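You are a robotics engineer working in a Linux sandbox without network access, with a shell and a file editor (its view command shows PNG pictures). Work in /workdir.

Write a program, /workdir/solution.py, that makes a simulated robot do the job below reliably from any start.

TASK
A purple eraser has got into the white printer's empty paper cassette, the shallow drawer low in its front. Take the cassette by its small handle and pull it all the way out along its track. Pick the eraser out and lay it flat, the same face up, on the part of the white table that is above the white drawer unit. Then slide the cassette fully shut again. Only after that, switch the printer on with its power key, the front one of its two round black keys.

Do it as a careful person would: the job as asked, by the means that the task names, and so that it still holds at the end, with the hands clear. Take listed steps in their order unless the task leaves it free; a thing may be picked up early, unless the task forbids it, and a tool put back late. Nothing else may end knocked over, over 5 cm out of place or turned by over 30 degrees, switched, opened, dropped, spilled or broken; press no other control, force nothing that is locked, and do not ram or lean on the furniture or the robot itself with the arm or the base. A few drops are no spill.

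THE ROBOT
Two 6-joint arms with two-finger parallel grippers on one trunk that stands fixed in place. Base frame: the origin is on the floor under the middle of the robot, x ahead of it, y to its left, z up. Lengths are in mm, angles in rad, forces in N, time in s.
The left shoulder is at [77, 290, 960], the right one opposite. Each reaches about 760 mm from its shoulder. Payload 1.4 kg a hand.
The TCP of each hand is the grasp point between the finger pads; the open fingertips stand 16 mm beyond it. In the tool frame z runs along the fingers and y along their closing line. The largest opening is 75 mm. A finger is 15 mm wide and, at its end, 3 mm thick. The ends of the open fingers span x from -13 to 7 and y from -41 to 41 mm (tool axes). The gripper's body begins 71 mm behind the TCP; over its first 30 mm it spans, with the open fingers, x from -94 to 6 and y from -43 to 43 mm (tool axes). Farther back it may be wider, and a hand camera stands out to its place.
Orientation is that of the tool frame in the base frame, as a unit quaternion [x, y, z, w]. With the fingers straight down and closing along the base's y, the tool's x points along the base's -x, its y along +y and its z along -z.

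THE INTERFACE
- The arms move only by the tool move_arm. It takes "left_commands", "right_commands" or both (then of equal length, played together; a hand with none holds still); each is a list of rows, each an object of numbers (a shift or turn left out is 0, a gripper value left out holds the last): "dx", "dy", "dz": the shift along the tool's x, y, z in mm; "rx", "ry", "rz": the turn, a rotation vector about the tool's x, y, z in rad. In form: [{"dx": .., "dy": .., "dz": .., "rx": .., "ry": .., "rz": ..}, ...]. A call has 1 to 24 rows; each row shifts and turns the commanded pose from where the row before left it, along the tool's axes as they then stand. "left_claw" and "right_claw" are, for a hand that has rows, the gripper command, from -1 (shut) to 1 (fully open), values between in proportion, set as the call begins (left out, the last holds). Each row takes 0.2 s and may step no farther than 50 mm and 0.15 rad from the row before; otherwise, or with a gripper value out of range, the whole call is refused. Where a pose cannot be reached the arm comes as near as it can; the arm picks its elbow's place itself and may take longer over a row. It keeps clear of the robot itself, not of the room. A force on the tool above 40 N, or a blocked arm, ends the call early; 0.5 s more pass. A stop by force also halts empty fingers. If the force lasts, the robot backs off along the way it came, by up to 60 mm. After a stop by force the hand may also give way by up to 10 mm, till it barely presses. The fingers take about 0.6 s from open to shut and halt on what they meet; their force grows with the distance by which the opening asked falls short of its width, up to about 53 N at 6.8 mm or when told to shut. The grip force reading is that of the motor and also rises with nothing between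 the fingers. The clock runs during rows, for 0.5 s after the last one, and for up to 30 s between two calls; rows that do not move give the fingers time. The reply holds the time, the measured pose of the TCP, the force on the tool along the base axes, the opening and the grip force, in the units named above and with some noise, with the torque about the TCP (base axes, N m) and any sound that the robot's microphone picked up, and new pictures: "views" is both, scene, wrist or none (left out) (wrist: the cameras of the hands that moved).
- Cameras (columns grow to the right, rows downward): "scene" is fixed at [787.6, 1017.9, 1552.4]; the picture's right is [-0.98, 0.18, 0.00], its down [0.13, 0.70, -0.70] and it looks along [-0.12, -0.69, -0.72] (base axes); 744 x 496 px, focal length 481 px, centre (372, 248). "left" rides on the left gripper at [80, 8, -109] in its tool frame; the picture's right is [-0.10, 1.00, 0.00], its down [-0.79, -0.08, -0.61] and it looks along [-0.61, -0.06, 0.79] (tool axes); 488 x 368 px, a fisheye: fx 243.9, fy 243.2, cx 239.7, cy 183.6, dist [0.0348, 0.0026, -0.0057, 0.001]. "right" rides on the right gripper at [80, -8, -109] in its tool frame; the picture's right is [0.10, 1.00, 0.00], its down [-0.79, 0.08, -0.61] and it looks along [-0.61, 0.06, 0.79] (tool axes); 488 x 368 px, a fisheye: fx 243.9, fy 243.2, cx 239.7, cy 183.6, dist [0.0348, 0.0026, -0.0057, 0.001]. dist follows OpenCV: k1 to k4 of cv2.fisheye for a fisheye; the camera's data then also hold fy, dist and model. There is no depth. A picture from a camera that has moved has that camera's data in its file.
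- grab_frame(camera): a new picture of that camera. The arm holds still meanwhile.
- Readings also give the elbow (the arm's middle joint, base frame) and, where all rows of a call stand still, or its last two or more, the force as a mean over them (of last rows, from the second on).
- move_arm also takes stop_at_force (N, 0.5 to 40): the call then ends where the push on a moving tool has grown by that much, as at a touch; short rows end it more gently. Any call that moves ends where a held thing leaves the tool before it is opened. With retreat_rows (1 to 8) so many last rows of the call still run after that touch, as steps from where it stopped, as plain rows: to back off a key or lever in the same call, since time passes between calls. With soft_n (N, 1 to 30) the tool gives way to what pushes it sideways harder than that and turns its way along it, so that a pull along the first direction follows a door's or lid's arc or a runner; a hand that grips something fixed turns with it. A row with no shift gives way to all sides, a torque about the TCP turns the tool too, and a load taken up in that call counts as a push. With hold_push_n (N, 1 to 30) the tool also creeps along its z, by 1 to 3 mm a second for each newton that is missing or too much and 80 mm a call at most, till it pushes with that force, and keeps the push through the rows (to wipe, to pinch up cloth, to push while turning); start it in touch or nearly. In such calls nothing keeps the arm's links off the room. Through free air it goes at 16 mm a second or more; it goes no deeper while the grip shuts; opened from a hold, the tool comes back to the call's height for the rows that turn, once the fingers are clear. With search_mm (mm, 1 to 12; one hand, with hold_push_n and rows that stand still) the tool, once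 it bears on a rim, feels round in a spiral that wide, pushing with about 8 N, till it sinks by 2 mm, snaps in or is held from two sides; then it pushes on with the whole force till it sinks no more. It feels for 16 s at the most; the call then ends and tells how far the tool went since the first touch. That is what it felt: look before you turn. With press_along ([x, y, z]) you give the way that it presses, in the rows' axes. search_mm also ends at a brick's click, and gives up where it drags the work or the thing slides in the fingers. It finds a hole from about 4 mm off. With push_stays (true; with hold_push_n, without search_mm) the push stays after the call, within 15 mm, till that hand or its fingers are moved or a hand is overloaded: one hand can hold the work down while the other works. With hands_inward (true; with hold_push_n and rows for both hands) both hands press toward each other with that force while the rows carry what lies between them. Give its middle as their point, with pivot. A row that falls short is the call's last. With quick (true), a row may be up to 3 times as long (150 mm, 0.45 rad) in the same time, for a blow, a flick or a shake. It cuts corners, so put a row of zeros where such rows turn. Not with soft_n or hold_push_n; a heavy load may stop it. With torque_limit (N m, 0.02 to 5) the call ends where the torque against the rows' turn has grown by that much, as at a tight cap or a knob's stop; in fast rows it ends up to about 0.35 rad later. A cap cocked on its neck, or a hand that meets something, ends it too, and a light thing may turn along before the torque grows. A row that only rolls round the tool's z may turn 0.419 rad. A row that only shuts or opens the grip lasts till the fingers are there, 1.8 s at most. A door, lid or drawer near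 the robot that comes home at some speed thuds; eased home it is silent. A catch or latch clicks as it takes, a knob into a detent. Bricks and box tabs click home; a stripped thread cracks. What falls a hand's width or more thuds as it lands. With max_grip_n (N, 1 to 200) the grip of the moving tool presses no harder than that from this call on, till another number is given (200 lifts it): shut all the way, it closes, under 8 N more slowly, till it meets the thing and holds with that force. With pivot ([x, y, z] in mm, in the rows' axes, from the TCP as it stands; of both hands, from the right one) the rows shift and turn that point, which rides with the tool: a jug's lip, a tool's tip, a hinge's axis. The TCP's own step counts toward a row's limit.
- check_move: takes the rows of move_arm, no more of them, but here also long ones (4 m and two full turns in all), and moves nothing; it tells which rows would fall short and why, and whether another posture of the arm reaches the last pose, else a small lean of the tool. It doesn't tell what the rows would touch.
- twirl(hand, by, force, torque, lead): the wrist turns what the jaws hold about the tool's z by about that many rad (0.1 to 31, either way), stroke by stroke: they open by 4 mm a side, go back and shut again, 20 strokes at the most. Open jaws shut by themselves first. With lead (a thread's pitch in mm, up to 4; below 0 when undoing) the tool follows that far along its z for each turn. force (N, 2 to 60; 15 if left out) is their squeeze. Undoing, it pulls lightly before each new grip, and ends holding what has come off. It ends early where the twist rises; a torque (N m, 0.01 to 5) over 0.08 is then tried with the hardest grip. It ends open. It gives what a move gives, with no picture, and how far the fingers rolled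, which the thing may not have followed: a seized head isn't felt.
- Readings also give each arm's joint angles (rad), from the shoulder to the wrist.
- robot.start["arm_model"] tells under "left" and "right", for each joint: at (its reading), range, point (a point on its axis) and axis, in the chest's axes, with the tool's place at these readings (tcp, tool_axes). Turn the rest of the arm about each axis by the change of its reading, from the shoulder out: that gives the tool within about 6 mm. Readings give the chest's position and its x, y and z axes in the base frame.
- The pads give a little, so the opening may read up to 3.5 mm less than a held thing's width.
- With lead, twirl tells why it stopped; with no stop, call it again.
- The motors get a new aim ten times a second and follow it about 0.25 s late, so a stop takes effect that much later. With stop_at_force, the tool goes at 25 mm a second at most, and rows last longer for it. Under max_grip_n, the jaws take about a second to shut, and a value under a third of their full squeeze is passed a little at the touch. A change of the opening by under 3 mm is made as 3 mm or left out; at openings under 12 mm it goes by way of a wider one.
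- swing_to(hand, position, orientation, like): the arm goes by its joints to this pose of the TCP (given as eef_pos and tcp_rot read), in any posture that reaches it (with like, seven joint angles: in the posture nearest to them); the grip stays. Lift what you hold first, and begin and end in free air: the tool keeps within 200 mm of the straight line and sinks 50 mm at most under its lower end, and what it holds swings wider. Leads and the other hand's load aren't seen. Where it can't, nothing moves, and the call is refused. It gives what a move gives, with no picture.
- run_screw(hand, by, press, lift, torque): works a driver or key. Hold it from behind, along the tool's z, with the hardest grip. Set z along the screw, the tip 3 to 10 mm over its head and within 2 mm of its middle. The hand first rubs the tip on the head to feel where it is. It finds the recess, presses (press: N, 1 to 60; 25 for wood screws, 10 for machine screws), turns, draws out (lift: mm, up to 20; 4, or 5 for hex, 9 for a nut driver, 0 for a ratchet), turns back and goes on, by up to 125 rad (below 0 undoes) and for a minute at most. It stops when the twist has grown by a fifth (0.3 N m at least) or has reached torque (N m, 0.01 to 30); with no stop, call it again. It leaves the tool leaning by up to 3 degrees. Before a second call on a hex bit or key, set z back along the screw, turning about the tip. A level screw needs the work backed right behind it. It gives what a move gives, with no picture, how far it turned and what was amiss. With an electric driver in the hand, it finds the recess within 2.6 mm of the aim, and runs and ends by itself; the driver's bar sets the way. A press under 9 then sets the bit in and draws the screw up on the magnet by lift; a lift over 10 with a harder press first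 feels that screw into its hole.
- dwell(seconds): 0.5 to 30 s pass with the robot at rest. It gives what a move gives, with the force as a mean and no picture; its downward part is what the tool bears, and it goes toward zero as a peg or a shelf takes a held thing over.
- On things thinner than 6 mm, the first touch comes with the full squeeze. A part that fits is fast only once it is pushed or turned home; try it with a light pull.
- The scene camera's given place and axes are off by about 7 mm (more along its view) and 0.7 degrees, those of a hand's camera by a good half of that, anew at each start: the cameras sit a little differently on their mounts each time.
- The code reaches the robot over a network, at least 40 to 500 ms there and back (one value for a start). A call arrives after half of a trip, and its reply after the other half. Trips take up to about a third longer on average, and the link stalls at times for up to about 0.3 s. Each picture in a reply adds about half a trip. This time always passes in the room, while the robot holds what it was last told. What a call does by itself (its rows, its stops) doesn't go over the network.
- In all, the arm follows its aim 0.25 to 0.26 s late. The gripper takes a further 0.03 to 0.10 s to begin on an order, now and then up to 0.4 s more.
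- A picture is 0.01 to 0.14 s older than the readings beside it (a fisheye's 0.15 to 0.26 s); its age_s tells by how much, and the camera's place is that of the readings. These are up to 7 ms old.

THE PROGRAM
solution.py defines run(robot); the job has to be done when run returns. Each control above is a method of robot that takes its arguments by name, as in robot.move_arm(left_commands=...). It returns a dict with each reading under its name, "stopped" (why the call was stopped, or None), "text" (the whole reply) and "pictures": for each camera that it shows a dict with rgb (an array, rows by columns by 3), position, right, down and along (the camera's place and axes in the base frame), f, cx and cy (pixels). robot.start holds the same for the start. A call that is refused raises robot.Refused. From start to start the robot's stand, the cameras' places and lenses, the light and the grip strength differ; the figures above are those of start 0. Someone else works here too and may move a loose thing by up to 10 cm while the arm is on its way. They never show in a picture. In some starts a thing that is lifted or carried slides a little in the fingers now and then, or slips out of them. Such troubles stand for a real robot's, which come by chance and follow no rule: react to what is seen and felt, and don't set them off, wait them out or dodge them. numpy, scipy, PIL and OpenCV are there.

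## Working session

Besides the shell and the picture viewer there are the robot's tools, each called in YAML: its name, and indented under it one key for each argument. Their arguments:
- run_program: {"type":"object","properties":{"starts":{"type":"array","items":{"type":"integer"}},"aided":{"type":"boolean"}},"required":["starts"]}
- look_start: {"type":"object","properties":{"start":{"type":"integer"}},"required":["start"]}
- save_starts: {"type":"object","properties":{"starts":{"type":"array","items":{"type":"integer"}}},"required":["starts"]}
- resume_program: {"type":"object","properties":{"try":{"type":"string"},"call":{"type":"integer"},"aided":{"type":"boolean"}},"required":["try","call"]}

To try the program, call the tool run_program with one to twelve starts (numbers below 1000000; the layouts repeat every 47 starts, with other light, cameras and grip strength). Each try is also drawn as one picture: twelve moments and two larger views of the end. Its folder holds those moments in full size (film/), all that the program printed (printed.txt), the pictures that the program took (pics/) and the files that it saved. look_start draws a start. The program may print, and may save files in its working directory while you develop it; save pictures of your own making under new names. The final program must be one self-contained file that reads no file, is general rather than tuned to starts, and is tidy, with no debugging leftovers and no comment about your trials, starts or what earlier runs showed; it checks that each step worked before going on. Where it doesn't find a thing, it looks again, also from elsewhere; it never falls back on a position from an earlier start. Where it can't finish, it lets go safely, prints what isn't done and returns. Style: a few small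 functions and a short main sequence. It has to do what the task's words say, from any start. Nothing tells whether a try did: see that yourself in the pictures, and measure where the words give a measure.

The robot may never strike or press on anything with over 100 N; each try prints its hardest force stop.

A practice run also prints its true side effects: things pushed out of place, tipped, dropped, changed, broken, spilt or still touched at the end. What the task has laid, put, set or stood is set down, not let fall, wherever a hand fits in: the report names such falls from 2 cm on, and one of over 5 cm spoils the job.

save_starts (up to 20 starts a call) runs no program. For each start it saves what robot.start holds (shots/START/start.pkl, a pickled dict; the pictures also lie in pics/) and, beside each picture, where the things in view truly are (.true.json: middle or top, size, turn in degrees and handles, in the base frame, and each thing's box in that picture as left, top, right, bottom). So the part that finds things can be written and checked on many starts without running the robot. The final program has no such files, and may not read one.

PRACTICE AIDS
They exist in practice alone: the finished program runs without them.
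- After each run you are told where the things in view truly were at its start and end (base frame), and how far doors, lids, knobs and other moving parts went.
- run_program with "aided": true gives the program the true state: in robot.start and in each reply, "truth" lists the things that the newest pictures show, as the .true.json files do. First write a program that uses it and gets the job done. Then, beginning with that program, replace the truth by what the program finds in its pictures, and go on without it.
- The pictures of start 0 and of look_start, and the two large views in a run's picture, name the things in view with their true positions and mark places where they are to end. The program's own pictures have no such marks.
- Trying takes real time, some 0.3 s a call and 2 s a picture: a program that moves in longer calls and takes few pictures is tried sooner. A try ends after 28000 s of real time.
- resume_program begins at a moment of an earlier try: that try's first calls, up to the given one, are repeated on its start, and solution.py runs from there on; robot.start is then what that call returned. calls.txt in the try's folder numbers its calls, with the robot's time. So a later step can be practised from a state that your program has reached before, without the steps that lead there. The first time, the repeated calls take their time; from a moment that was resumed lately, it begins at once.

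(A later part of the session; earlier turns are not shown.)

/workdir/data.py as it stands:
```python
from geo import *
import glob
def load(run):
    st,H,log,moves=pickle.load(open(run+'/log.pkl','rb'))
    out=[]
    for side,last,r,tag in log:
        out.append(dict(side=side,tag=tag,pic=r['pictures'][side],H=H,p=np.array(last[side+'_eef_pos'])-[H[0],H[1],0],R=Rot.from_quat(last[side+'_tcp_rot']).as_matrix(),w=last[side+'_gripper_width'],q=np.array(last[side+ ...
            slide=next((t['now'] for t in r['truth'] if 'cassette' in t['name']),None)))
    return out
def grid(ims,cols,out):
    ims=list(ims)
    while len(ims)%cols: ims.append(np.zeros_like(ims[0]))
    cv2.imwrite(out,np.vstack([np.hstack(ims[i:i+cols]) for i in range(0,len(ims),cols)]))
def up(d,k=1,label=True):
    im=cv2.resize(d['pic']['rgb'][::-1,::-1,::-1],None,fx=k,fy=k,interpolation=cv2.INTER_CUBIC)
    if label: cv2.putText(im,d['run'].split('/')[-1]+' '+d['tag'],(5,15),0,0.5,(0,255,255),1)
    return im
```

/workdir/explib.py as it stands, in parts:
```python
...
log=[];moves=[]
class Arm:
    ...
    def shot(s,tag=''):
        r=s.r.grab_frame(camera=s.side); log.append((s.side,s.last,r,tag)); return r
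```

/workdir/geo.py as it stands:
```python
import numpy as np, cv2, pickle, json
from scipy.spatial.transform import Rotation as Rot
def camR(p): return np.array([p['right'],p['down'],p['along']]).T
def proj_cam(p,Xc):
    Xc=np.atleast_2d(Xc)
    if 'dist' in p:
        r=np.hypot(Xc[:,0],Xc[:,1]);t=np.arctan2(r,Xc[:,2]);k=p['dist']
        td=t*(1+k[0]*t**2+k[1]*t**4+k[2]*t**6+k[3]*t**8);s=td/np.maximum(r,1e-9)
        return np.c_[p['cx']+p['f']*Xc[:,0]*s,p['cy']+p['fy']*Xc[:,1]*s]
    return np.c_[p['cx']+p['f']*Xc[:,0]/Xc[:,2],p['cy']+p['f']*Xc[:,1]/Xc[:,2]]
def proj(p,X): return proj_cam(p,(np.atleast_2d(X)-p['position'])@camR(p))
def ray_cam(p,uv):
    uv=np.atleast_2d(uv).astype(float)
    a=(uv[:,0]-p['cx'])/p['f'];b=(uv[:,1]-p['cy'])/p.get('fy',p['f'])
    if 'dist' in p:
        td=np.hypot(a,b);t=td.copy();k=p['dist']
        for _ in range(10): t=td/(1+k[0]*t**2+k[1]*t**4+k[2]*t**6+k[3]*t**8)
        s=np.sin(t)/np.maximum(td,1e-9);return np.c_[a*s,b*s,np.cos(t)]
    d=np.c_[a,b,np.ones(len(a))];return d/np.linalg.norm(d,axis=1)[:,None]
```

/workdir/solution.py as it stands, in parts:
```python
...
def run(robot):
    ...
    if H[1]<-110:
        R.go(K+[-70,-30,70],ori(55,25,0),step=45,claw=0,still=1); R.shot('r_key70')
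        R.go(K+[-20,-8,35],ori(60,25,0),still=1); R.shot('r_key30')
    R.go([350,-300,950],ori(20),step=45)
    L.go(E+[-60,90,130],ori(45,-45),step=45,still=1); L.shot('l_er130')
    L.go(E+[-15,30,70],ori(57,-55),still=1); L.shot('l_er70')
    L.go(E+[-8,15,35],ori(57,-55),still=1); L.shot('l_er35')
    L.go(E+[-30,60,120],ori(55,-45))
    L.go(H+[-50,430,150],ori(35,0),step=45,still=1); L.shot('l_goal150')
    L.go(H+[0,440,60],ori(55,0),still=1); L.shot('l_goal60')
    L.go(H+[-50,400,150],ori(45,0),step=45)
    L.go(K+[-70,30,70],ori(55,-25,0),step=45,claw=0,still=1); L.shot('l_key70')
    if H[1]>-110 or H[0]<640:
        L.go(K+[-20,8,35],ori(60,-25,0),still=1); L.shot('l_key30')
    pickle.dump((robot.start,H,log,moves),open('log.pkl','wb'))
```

View /workdir/pics/a.png

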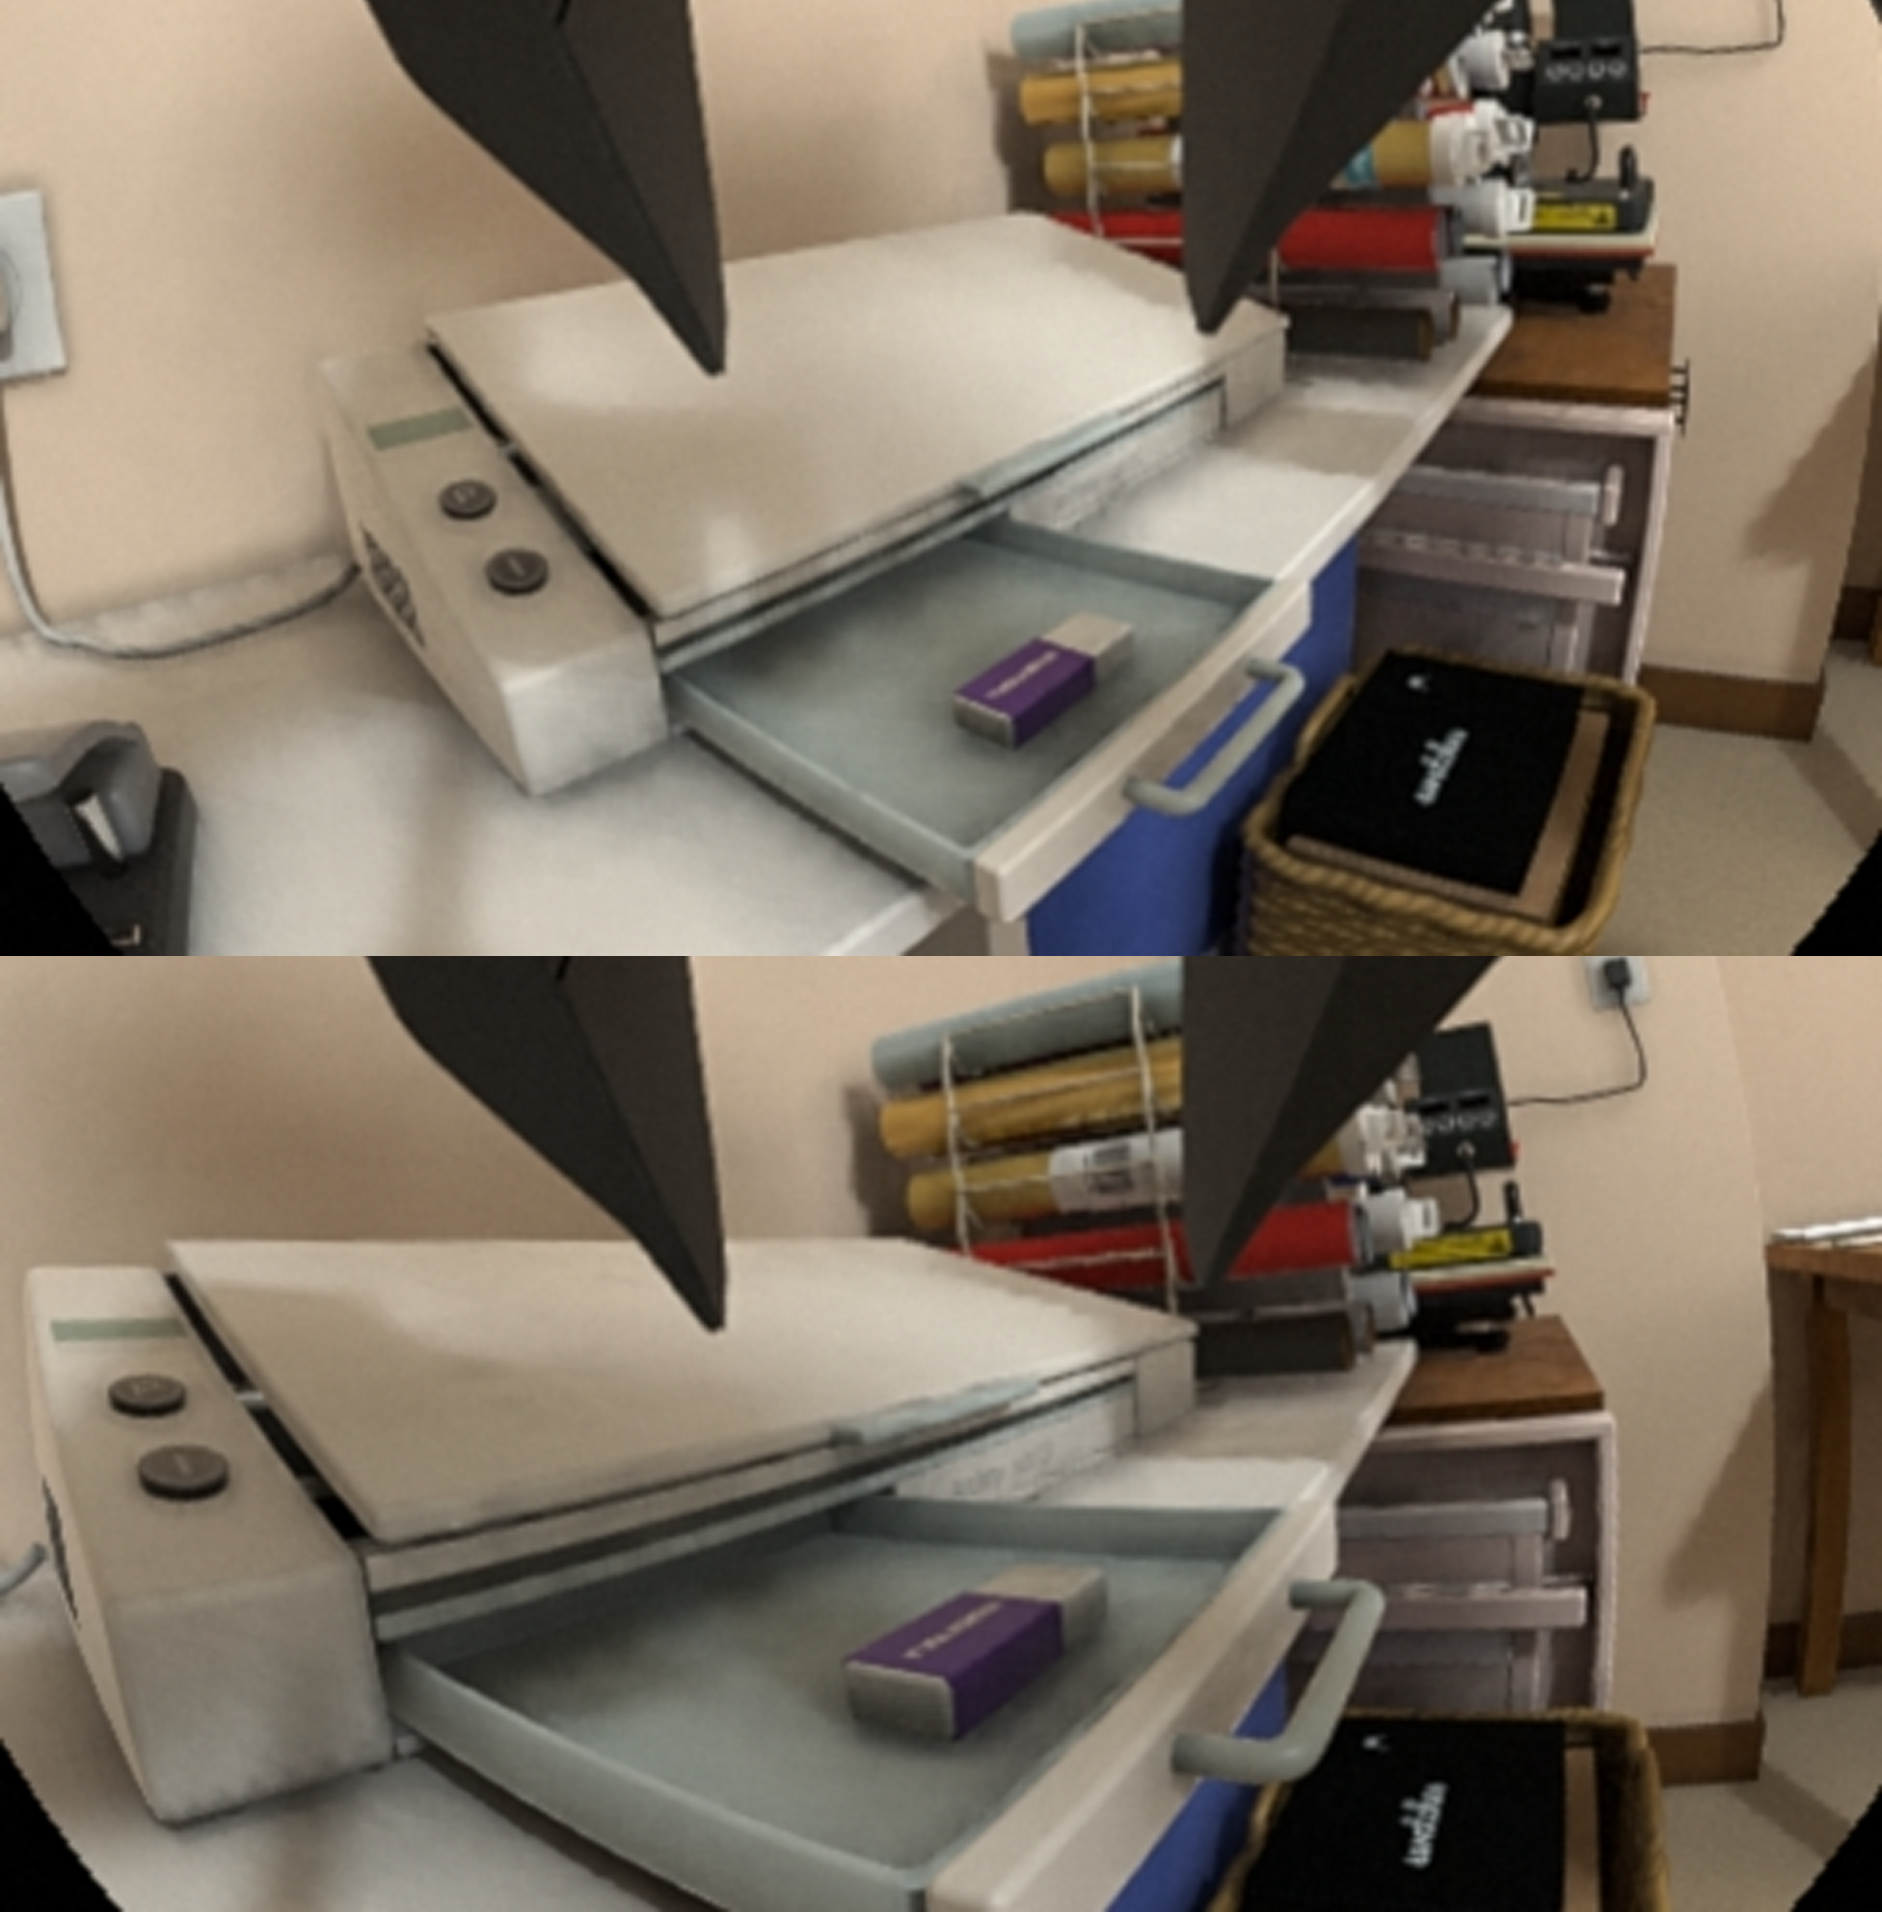

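View /workdir/pics/b.png

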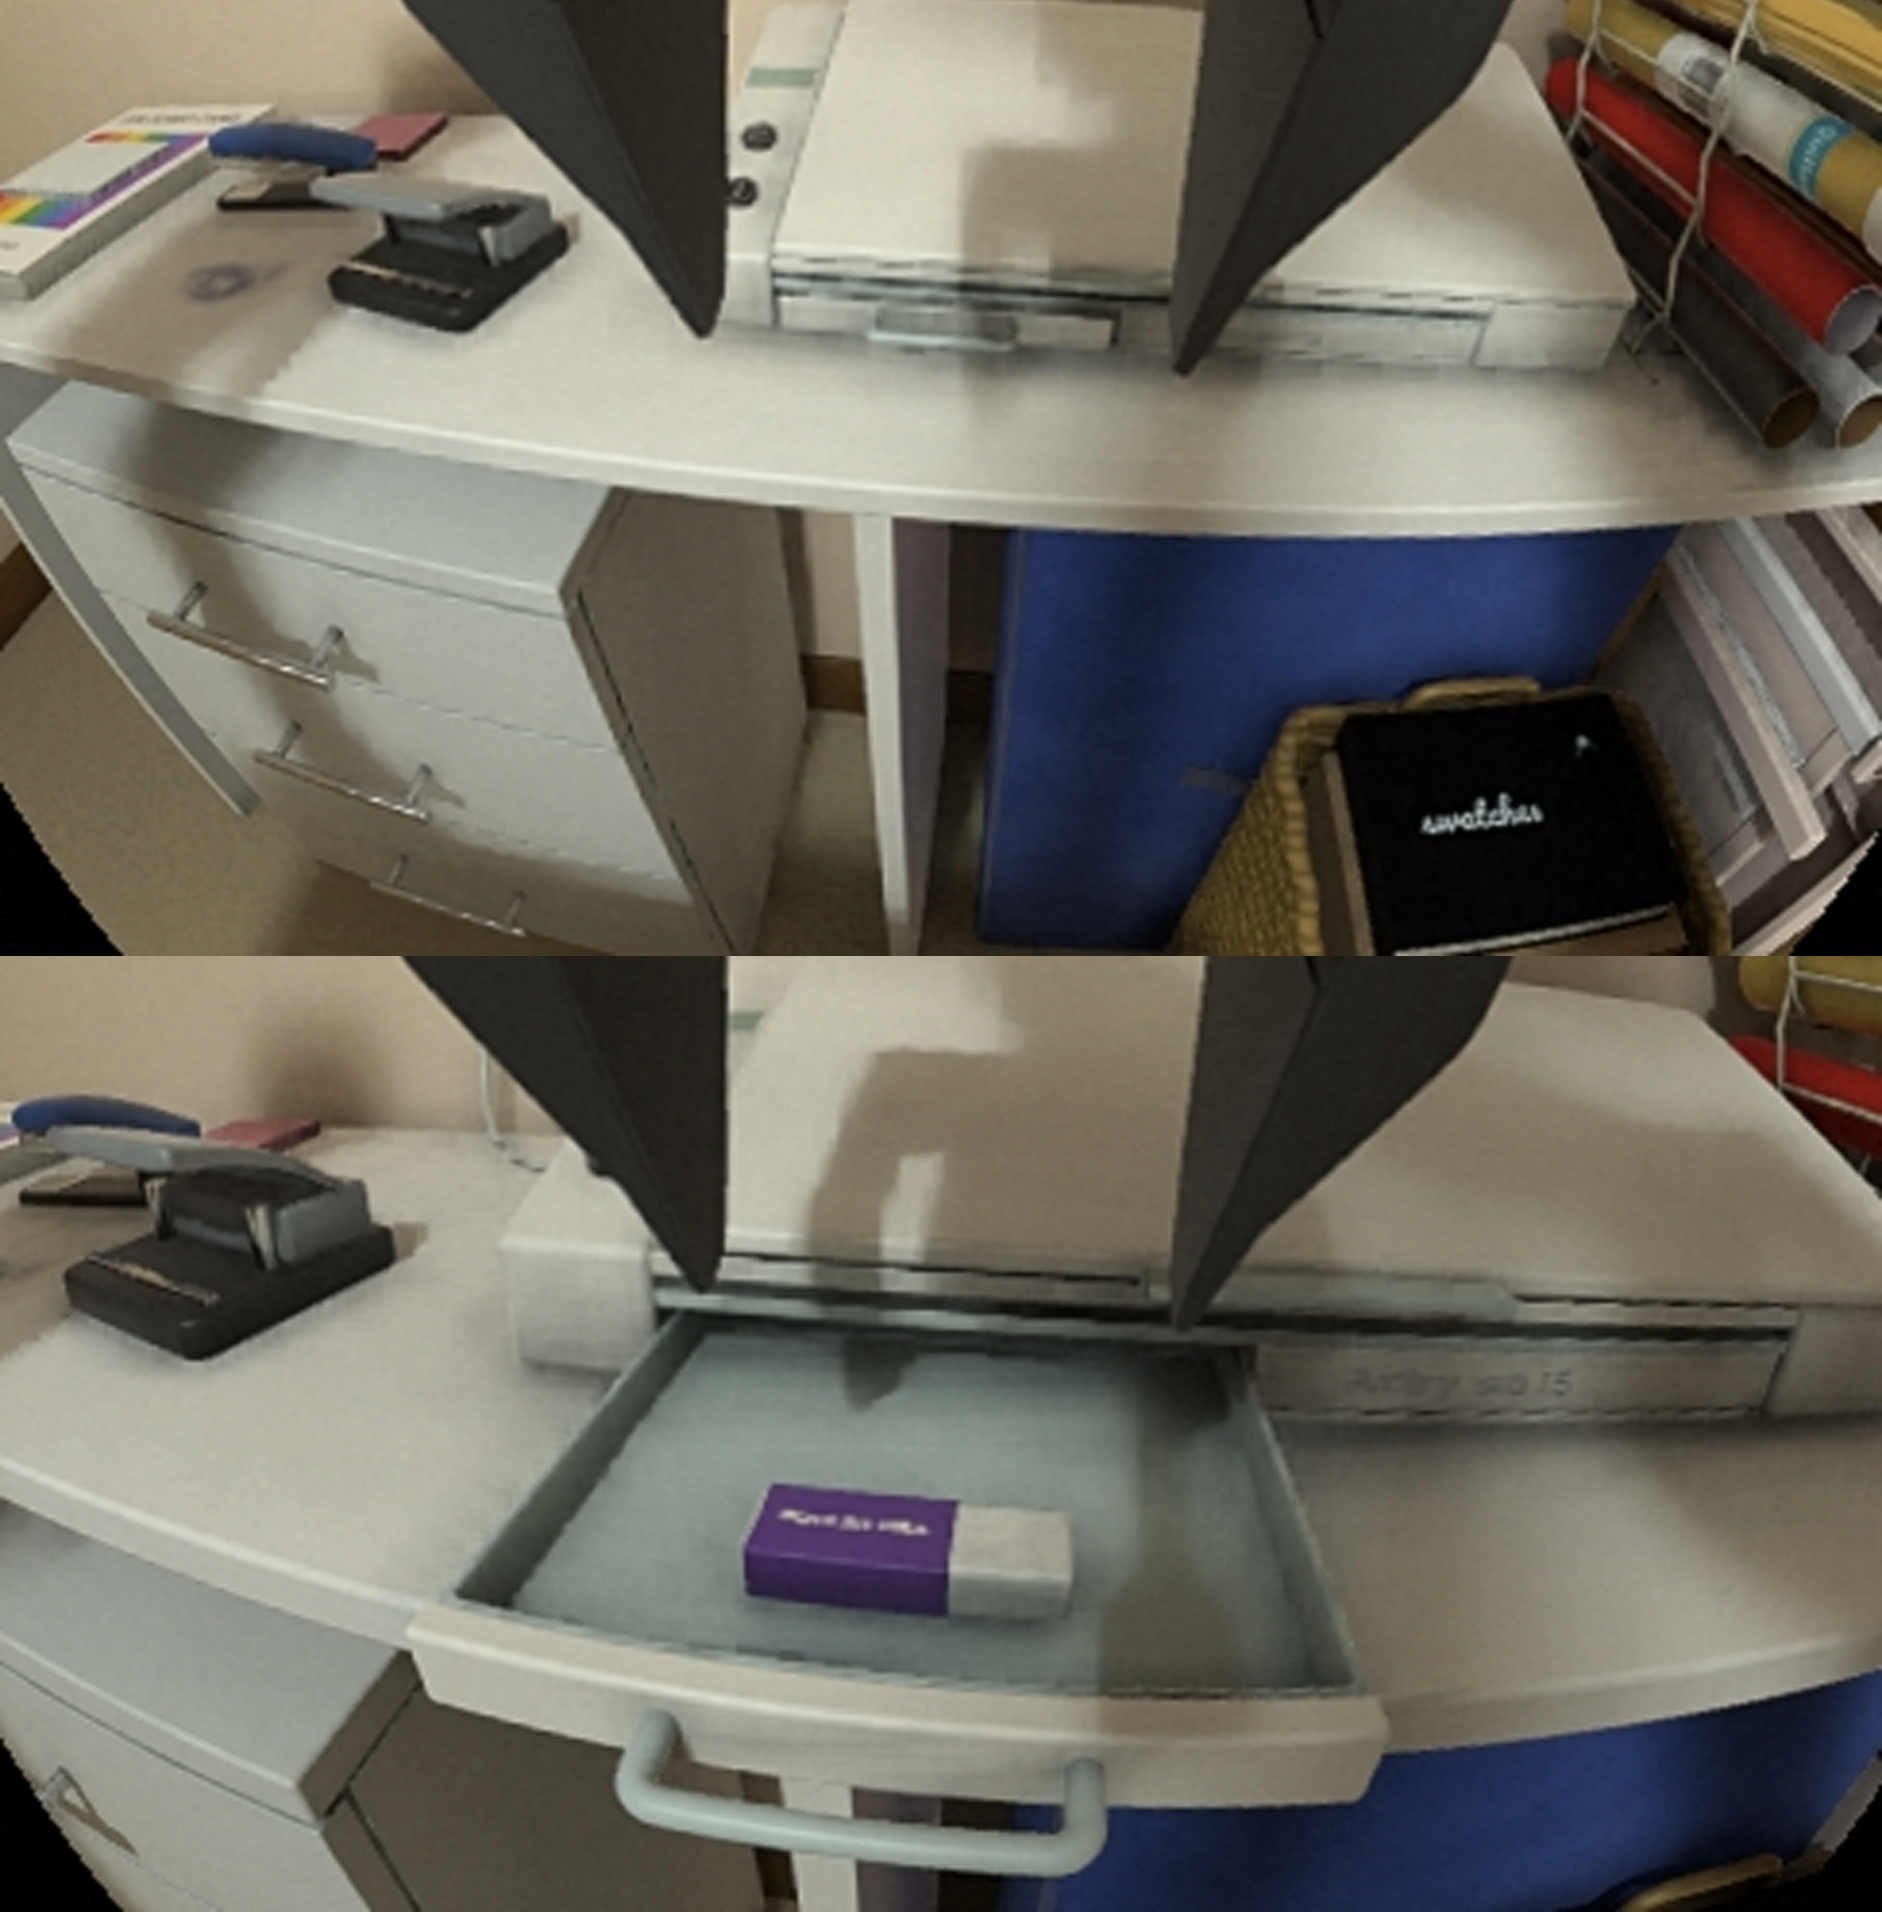

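```bash
cd /workdir; cat > ba0.py <<'E'
from data import *
from scipy.optimize import least_squares
np.set_printoptions(precision=1,suppress=True,linewidth=150)
D3={d['tag']:d for d in load('runs/007_start3')};D0={d['tag']:d for d in load('runs/007_start0')}
l6=pickle.load(open('runs/006_start0/log.pkl','rb'))
def w(i,sl): return dict(pic=l6[i][2]['pictures']['right'],H=np.array([666,-83,776]),slide=sl)
k=1952/1904
V=[(w(1,0),1,0,dict(K1=(466,958),K2=(344,900),Gbr=(258,760),Gfr=(289,773),Gfl=(249,927),Gbl=(218,910),lidBL=(163,682),lidFL=(650,855),c_rootL=(872,620),c_bendL=(935,610),c_bendR=(975,300),c_rootR=(925,313),c_botL=(877,887),legB=(1732,797),sideBL=(145,855),slotL=(720,882))),
(w(12,125),1,992,dict(K1=(658,1948),K2=(553,1914),Gbr=(455,1817),Gfr=(484,1824),Gfl=(461,1941),Gbl=(430,1933),lidBL=(346,1752),lidFL=(803,1872),c_rootL=(1367,1652),c_bendL=(1438,1640),c_bendR=(1408,1345),c_rootR=(1345,1360),c_botL=(1389,1897),legB=(1678,1800),sideBL=(337,1885),e_tLb=(1103,1674),e_tLf=(1178,1664),e_tMb=(1110,1522),e_tMf=(1184,1502),e_tRb=(1117,1437),e_tRf=(1183,1416),c_inFL=(1295,1885))),
(D3['l_er130'],k,0,dict(K1=(523,574),K2=(473,501),Gbl=(372,434),Gfl=(382,455),Gbr=(467,412),Gfr=(478,432),lidBL=(431,323),lidFL=(668,618),lidFR=(1303,323),sideBL=(326,368),sideFT=(511,695),sideFB=(537,804),c_rootL=(1150,797),c_bendL=(1200,812),c_bendR=(1311,685),c_rootR=(1270,676),c_botL=(1016,934),c_topL=(1010,883),c_topR=(1326,592),e_tLb=(965,703),e_tLf=(1026,727),e_tMb=(1049,644),e_tMf=(1106,667),e_tRb=(1100,620),e_tRf=(1145,630),slotR=(1240,380),slotL=(664,660),tabR=(1528,316),c_inFR=(1284,590),c_inFL=(975,858),lipL=(975,490))),
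(D3['l_er70'],k,967.5,dict(K1=(185,1482),K2=(149,1406),Gbl=(51,1337),Gfl=(54,1358),Gbr=(178,1333),Gfr=(187,1353),lidBL=(168,1257),lidFL=(383,1555),lidFR=(1210,1346),sideBL=(26,1286),sideFT=(112,1622),sideFB=(170,1845),c_rootL=(1200,1773),c_bendL=(1312,1783),c_bendR=(1385,1612),c_rootR=(1315,1610),c_topR=(1350,1520),e_tLb=(857,1683),e_tLf=(963,1698),e_tMb=(975,1612),e_tMf=(1073,1622),e_tRb=(1033,1584),e_tRf=(1117,1588),slotR=(1150,1372),slotL=(374,1612),tabR=(1431,1361),c_inFR=(1297,1528),c_inFL=(920,1885),lipL=(845,1445))),
(D0['survey0'],k,0,dict(K1=(749,192),K2=(767,136),Gbl=(761,69),Gfl=(755,87),Gbr=(826,70),Gfr=(821,87),lidFL=(784,252),lidFR=(1655,300),slotR=(1512,316),c_bendL=(884,343),c_bendR=(1024,351),legB=(922,967),duR=(568,598),duL=(8,445),slotL=(783,283),rightB=(1620,374))),
(D0['r_er70'],k,967.5,dict(sideFT=(507,1263),sideFB=(527,1378),slotR=(1818,1345),slotL=(662,1291),c_rootL=(668,1748),c_bendL=(640,1820),c_bendR=(1095,1880),c_rootR=(1098,1793),c_botL=(432,1718),c_topL=(412,1650),c_topR=(1405,1750),e_tLb=(780,1501),e_tLf=(753,1571),e_tMb=(969,1518),e_tMf=(960,1591),e_tRb=(1082,1528),e_tRf=(1084,1597),c_inFR=(1372,1706),c_inFL=(460,1615),duR=(303,1812),lipL=(1162,1300))),
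]
names=sorted({n for v in V for n in v[3]})
obs=[]
for i,(d,s,y0,pts) in enumerate(V):
    for n,(u,v) in pts.items():
        uu=(u*s+0.5)/4-0.5; vv=((v-y0)*s+0.5)/4-0.5+120
        obs.append((i,names.index(n),487-uu,367-vv))
anch=dict(K1=(58,108,819),K2=(98,108,833))
def off(n,d): return np.array([-(d['slide'] if d['slide'] is not None else 125),0,0]) if n[:2] in('c_','e_') else np.zeros(3)
X0=[]
for j,n in enumerate(names):
    A=np.zeros((3,3));b=np.zeros(3)
    for i,jj,u,v in obs:
        if jj==j:
            d=V[i][0];p=d['pic'];r=camR(p)@ray_cam(p,[u,v])[0];M=np.eye(3)-np.outer(r,r);A+=M;b+=M@(p['position']-[*d['H'][:2],0]-off(n,d))
    A+=1e-3*np.eye(3);b+=1e-3*np.array([0,0,780])
    X0.append(np.linalg.solve(A,b))
nv=len(V)
def f(x):
    C=x[:nv*6].reshape(-1,6);X=x[nv*6:].reshape(-1,3);r=[]
    for i,j,u,v in obs:
        d=V[i][0];p=d['pic'];R=Rot.from_rotvec(C[i,3:]).as_matrix()@camR(p)
        r+=list((proj_cam(p,(X[j]+off(names[j],d)+[*d['H'][:2],0]-p['position']-C[i,:3])@R)[0]-[u,v])/0.6)
    r+=list((C/[15,15,15,.08,.08,.08]).ravel())
    G=lambda n:X[names.index(n)]
    for n,a in anch.items(): r+=list((G(n)-a)/0.4)
    for n in('c_bendL','c_bendR'): r+=[(G(n)[2]-776)/.4,(G(n)[0]-0.7)/.6]
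    r+=[(G('c_bendL')[1]+G('c_bendR')[1])/.5,(G('tabR')[0]+56)/1,(G('tabR')[2]-757)/1,(G('lidFL')[2]-G('lidFR')[2])/1,(G('slotL')[0]-G('slotR')[0])/1,(G('legB')[2])/3,(G('duL')[2]-G('duR')[2])/1,(G('duL')[0]-G('duR')[0])/1,(G('rightB')[0]-19.5)/1]
    return np.array(r)
s=least_squares(f,np.r_[np.zeros(nv*6),np.ravel(X0)],loss='soft_l1',x_scale='jac')
print(np.sqrt(np.mean(s.fun[:2*len(obs)]**2))*.6)
C=s.x[:nv*6].reshape(-1,6)
for c in C: print(c[:3],np.degrees(c[3:]))
print('; '.join(f'{n} {x}' for n,x in zip(names,s.x[nv*6:].reshape(-1,3))))
E
python3 ba0.py
```

```text
0.5689285138290296
[-5.2 -3.4 -2.9] [0.  0.7 1. ]
[-5.1 -2.4 -3.7] [-0.1  0.7  0.8]
[-6.3 -1.9 -4.9] [-0.9 -2.   1.4]
[-6.5 -2.2 -3.7] [-0.5 -1.3  1.2]
[ 0.7 -9.9 22.4] [0.7 3.5 0.2]
[-4.1 -8.2 -0.6] [0.  0.6 0. ]
Gbl [152.7 128.7 851.4]; Gbr [154.2  89.2 851.5]; Gfl [140.6 128.2 845. ]; Gfr [142.3  89.  845.1]; K1 [ 58.  107.8 818.9]; K2 [ 98.  108.2 833.1]; c_bendL [  0.7  31.7 775.9]; c_bendR [  0.9 -31.7 776.1]; c_botL [ 17.1  78.5 766.1]; c_inFL [ 29.4  75.5 781.5]; c_inFR [ 30.2 -76.8 781.2]; c_rootL [ 15.5  32.1 776.1]; c_rootR [ 15.2 -32.4 777. ]; c_topL [ 17.8  78.4 781.9]; c_topR [ 17.8 -78.5 782.9]; duL [-59.9 767.1 625. ]; duR [-59.9 205.8 625.1]; e_tLb [ 76.8  29.3 780.9]; e_tLf [ 55.3  29.1 781.1]; e_tMb [ 77.4  -8.3 781.6]; e_tMf [ 55.8  -8.4 781. ]; e_tRb [ 76.7 -30.7 780.8]; e_tRf [ 56.7 -30.5 781. ]; legB [-47.2  22.    0.4]; lidBL [222.8  80.6 880.5]; lidFL [ 18.2  80.1 807.5]; lidFR [  24.2 -361.7  808.6]; lipL [ 18.5 -50.1 807.5]; rightB [  19.5 -354.7  764.8]; sideBL [223.  132.9 870.2]; sideFB [ 26.3 130.2 760.2]; sideFT [ 22.7 130.2 800.6]; slotL [ 22.4  82.2 793.6]; slotR [  22.9 -273.5  797.6]; tabR [ -56.7 -702.1  756.4]
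```

```bash
cd /workdir; cat > fing.py <<'E'
from data import *
from scipy.optimize import least_squares
np.set_printoptions(precision=1,suppress=True,linewidth=150)
D={d['tag']:d for d in load('runs/007_start3')}
ims=[]
for t in ('l_goal60','r_key30'):
    im=up(D[t],3,False)[:720,180:1300]; ims.append((255*(im/255.)**0.5).astype(np.uint8))
grid(ims,1,'pics/a.png')
for s in range(3):
  for d in load(f'runs/007_start{s}'):
    if d['tag'] in('l_goal60','survey0'):
        p=d['pic'];print(d['side'],d['R'].T@(p['position']-[*d['H'][:2],0]-d['p']),(d['R'].T@camR(p)).round(3).tolist(),p['f'],p['cx'],p['cy'])
E
python3 fing.py
```

```text
right [  80.1   -7.  -109.2] [[0.099, -0.786, -0.61], [0.995, 0.079, 0.06], [0.001, -0.613, 0.79]] 243.9 239.7 183.6
left [  79.4    7.7 -110.5] [[-0.096, -0.787, -0.61], [0.995, -0.075, -0.059], [0.0, -0.613, 0.79]] 243.9 239.7 183.6
right [  79.7   -7.4 -109.2] [[0.097, -0.788, -0.609], [0.995, 0.076, 0.06], [-0.001, -0.611, 0.791]] 243.9 239.7 183.6
left [  79.3    7.6 -109.9] [[-0.096, -0.788, -0.609], [0.995, -0.077, -0.058], [-0.001, -0.612, 0.791]] 243.9 239.7 183.6
right [  80.2   -8.3 -108.7] [[0.1, -0.785, -0.612], [0.995, 0.077, 0.064], [-0.003, -0.615, 0.789]] 243.9 239.7 183.6
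left [  79.3    8.4 -109.9] [[-0.097, -0.787, -0.61], [0.995, -0.077, -0.058], [-0.001, -0.613, 0.79]] 243.9 239.7 183.6
```

View /workdir/pics/a.png

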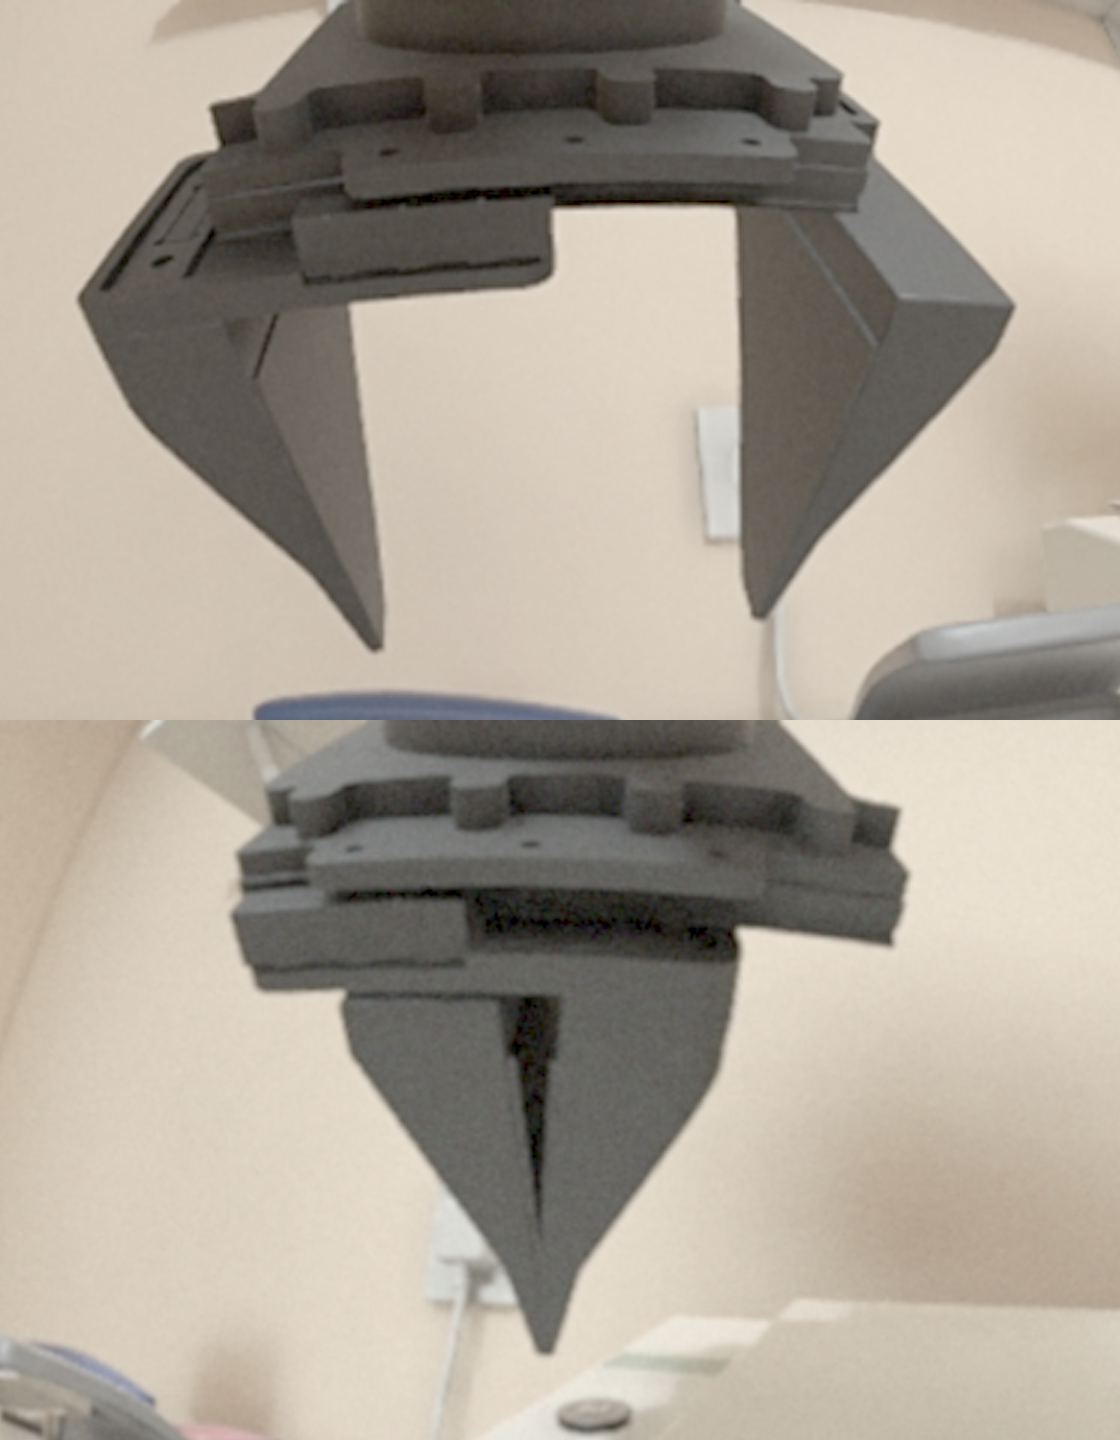

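```bash
cd /workdir; cat > trk.py <<'E'
import numpy as np, cv2
from scipy.spatial.transform import Rotation as Rot
from scipy.ndimage import map_coordinates
def unit(v):
    v=np.asarray(v,float); return v/np.maximum(np.linalg.norm(v,axis=-1,keepdims=True),1e-9)
DARK,BLUE,GREEN=0,1,2
class Picture:
    def __init__(s,shot):
        s.shot=shot
        r,g,b=np.log(cv2.GaussianBlur(shot['rgb'].astype(np.float32),(0,0),0.7)+12).transpose(2,0,1)
        soft=lambda a: cv2.GaussianBlur(a,(0,0),0.9)
        s.planes=np.stack([-(r+2*g+b)/4,3*soft(b-r),4*soft(g-(r+b)/2)])
    def project(s,X):
        p=s.shot;k=p['dist']
        r=np.hypot(X[...,0],X[...,1])+1e-9;t=np.arctan2(r,X[...,2]);t2=t*t
        sc=t*(1+t2*(k[0]+t2*(k[1]+t2*(k[2]+t2*k[3]))))/r
        return np.stack([p['cx']+p['f']*X[...,0]*sc,p['cy']+p['fy']*X[...,1]*sc],-1)
    def sample(s,ch,uv):
        h=s.planes.shape[1]
        return cv2.remap(s.planes.reshape(-1,s.planes.shape[2]),uv[...,0].astype(np.float32),(np.clip(uv[...,1],0,h-1)+h*ch[:,None]).astype(np.float32),cv2.INTER_LINEAR,borderMode=cv2.BORDER_REPLICATE)
    def inside(s,uv):
        h,w=s.planes.shape[1:]
        return (uv>4).all(-1)&(uv<[w-5,h-5]).all(-1)&(np.hypot(uv[...,0]-s.shot['cx'],uv[...,1]-s.shot['cy'])<1.03*s.shot['f'])
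    def normals(s,X,T):
        uv=s.project(X);t=unit(s.project(X+0.1*T)-uv)
        return uv,np.stack([t[:,1],-t[:,0]],-1)
    def search(s,ch,uv,n,reach):
        o=np.arange(-reach-1.,reach+1.01,0.5)
        v=s.sample(ch,uv[:,None]+o[:,None]*n[:,None])
        g=v[:,2:]-v[:,:-2];o=o[1:-1]
        peak=(g[:,1:-1]>=g[:,2:])&(g[:,1:-1]>=g[:,:-2])
        val=np.where(peak,np.tanh(g[:,1:-1]/0.12),0)*np.exp(-0.5*(o[1:-1]/reach)**2)
        i=val.argmax(1)+1;a=np.arange(len(i))
        l,c,r=g[a,i-1],g[a,i],g[a,i+1]
        return o[i]+0.25*(r-l)/np.maximum(2*c-l-r,1e-6)*peak[a,i-1],np.where(peak[a,i-1],c,0)
E
cat > fing.py <<'E'
from data import *
from trk import *
from scipy.optimize import least_squares
np.set_printoptions(precision=2,suppress=True,linewidth=150)
DD=[d for s in range(8) for d in load(f'runs/007_start{s}') if d['tag'] in('l_goal60','l_goal150','l_key70','r_key70','survey0','r_er70','r_er35','near80')]
cams=sorted({(d['run'],d['side']) for d in DD})
for d in DD:
    d['P']=Picture(d['pic']);d['c']=cams.index((d['run'],d['side']))
    p=d['pic'];d['mp']=d['R'].T@(p['position']-[*d['H'][:2],0]-d['p']);d['mR']=d['R'].T@camR(p)
# polyline: outer shoulder, kink, tip outer, tip inner, pad corner, inner top
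V=np.array([[4,24,-44.],[4,7,-7],[3,2.5,16],[3,0,16],[-4,0,15],[-40,0,-35]])
segs=[(0,1),(1,2),(2,3),(4,5)]
def pts(V,d,m):
    X=[];T=[]
    for sg in(1,-1):
        for k,(a,b) in enumerate(segs):
            t=np.linspace(.1,.9,10) if k!=2 else np.array([.4,.5,.6])
            if k==3 and d['w']<60: continue
            if k==2 and d['w']<10: continue
            A,B=[(V[i]+[0,max(d['w'],0)/2,0])*[1,sg,1] for i in(a,b)]
            X.append(A+t[:,None]*(B-A));T.append(np.tile(unit(B-A)*sg*SG,(len(t),1)))
    R=d['mR']@Rot.from_rotvec(m[3:]).as_matrix()
    return (np.vstack(X)-d['mp']-m[:3])@R,np.vstack(T)@R
SG=-1
M=np.zeros((len(cams),6))
d=DD[0];X,T=pts(V,d,M[0]);uv,n=d['P'].normals(X,T)
if d['P'].search(np.zeros(len(X),int),uv,n,10)[1].mean()<d['P'].search(np.zeros(len(X),int),uv,-n,10)[1].mean(): SG=1
print('SG',SG)
V0=V.copy()
for reach in(14,8,4,2):
    obs=[]
    for d in DD:
        X,T=pts(V,d,M[d['c']]);uv,n=d['P'].normals(X,T);o,g=d['P'].search(np.zeros(len(X),int),uv,n,reach)
        obs.append((uv+o[:,None]*n,n,g>0.15))
    def f(x):
        V=x[:18].reshape(-1,3);M=x[18:].reshape(-1,6)
        r=[(((d['P'].project(pts(V,d,M[d['c']])[0])-u)*n).sum(1)*w) for d,(u,n,w) in zip(DD,obs)]
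        return np.r_[np.concatenate(r),(M/[2.3,2.3,2.3,.004,.004,.004]).ravel()*0.7,((V-V0)/[[3,5,1],[3,3,5],[3,2,.05],[3,.05,.05],[3,.05,1],[8,.3,1]]).ravel(),(V[2,0]-V[3,0])*10]
    s=least_squares(f,np.r_[V.ravel(),M.ravel()],loss='soft_l1',f_scale=0.7,x_scale='jac',max_nfev=6)
    V=s.x[:18].reshape(-1,3);M=s.x[18:].reshape(-1,6);print(reach,np.median(np.abs(s.fun)),np.std(s.fun))
print(V);print(np.c_[M[:,:3],np.degrees(M[:,3:])])
pickle.dump({c:m for c,m in zip(cams,M)},open('mounts.pkl','wb'))
ims=[]
for d in (DD[0],DD[6],DD[8],DD[1]):
    im=up(d,3)
    for u in d['P'].project(pts(V,d,M[d['c']])[0]): cv2.circle(im,tuple(int(round(v)) for v in ([487,367]-u)*3+1),2,(0,0,255),-1)
    ims.append(im[250:720,300:1200])
grid(ims,2,'pics/a.png')
E
time python3 fing.py
```

```text
SG 1
14 1.2290931596640153 3.7815735298569506
8 1.066042531672688 2.24936184723493
4 0.38572434446616255 1.090392586168536
2 0.20511066584490648 0.5927001858449726
[[  4.97  22.35 -46.9 ]
 [  6.19   6.31 -11.7 ]
 [  4.78   2.58  16.  ]
 [  5.56   0.    15.99]
 [ -7.23  -0.04  15.25]
 [-43.99   0.64 -34.68]]
[[ 4.48  0.5  -0.14  0.17  0.01  0.06]
 [ 1.55 -3.12 -3.46 -0.03 -0.11  0.74]
 [-1.88 -1.97  1.38 -0.03 -0.52  0.18]
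 [-4.07  0.18  2.5  -0.16 -0.19  0.27]
 [ 0.15 -1.77 -0.58 -0.07 -0.72  0.35]
 [ 0.27 -1.34  5.    0.11  0.09 -0.12]
 [-0.45 -0.1   2.49  0.02  0.21 -0.23]
 [ 0.05 -2.04  3.19 -0.44 -0.4   0.48]
 [-4.47  2.15  0.68 -0.2   0.09  0.13]
 [-2.68  3.74  1.72 -0.6   0.28  0.47]
 [-2.46 -0.07  6.41 -0.31 -0.04  0.11]
 [-2.01  2.    2.29 -0.22 -0.1   0.4 ]
 [ 3.92 -0.17  4.24  0.66  0.37 -0.33]
 [-2.27  0.72  0.87 -0.07  0.33  0.3 ]
 [-1.58 -0.21  2.36 -0.24  0.33 -0.13]
 [ 2.47  2.62  3.28  0.09 -0.04  0.74]]
real	0m18.566s
user	0m19.576s
sys	0m0.256s
```

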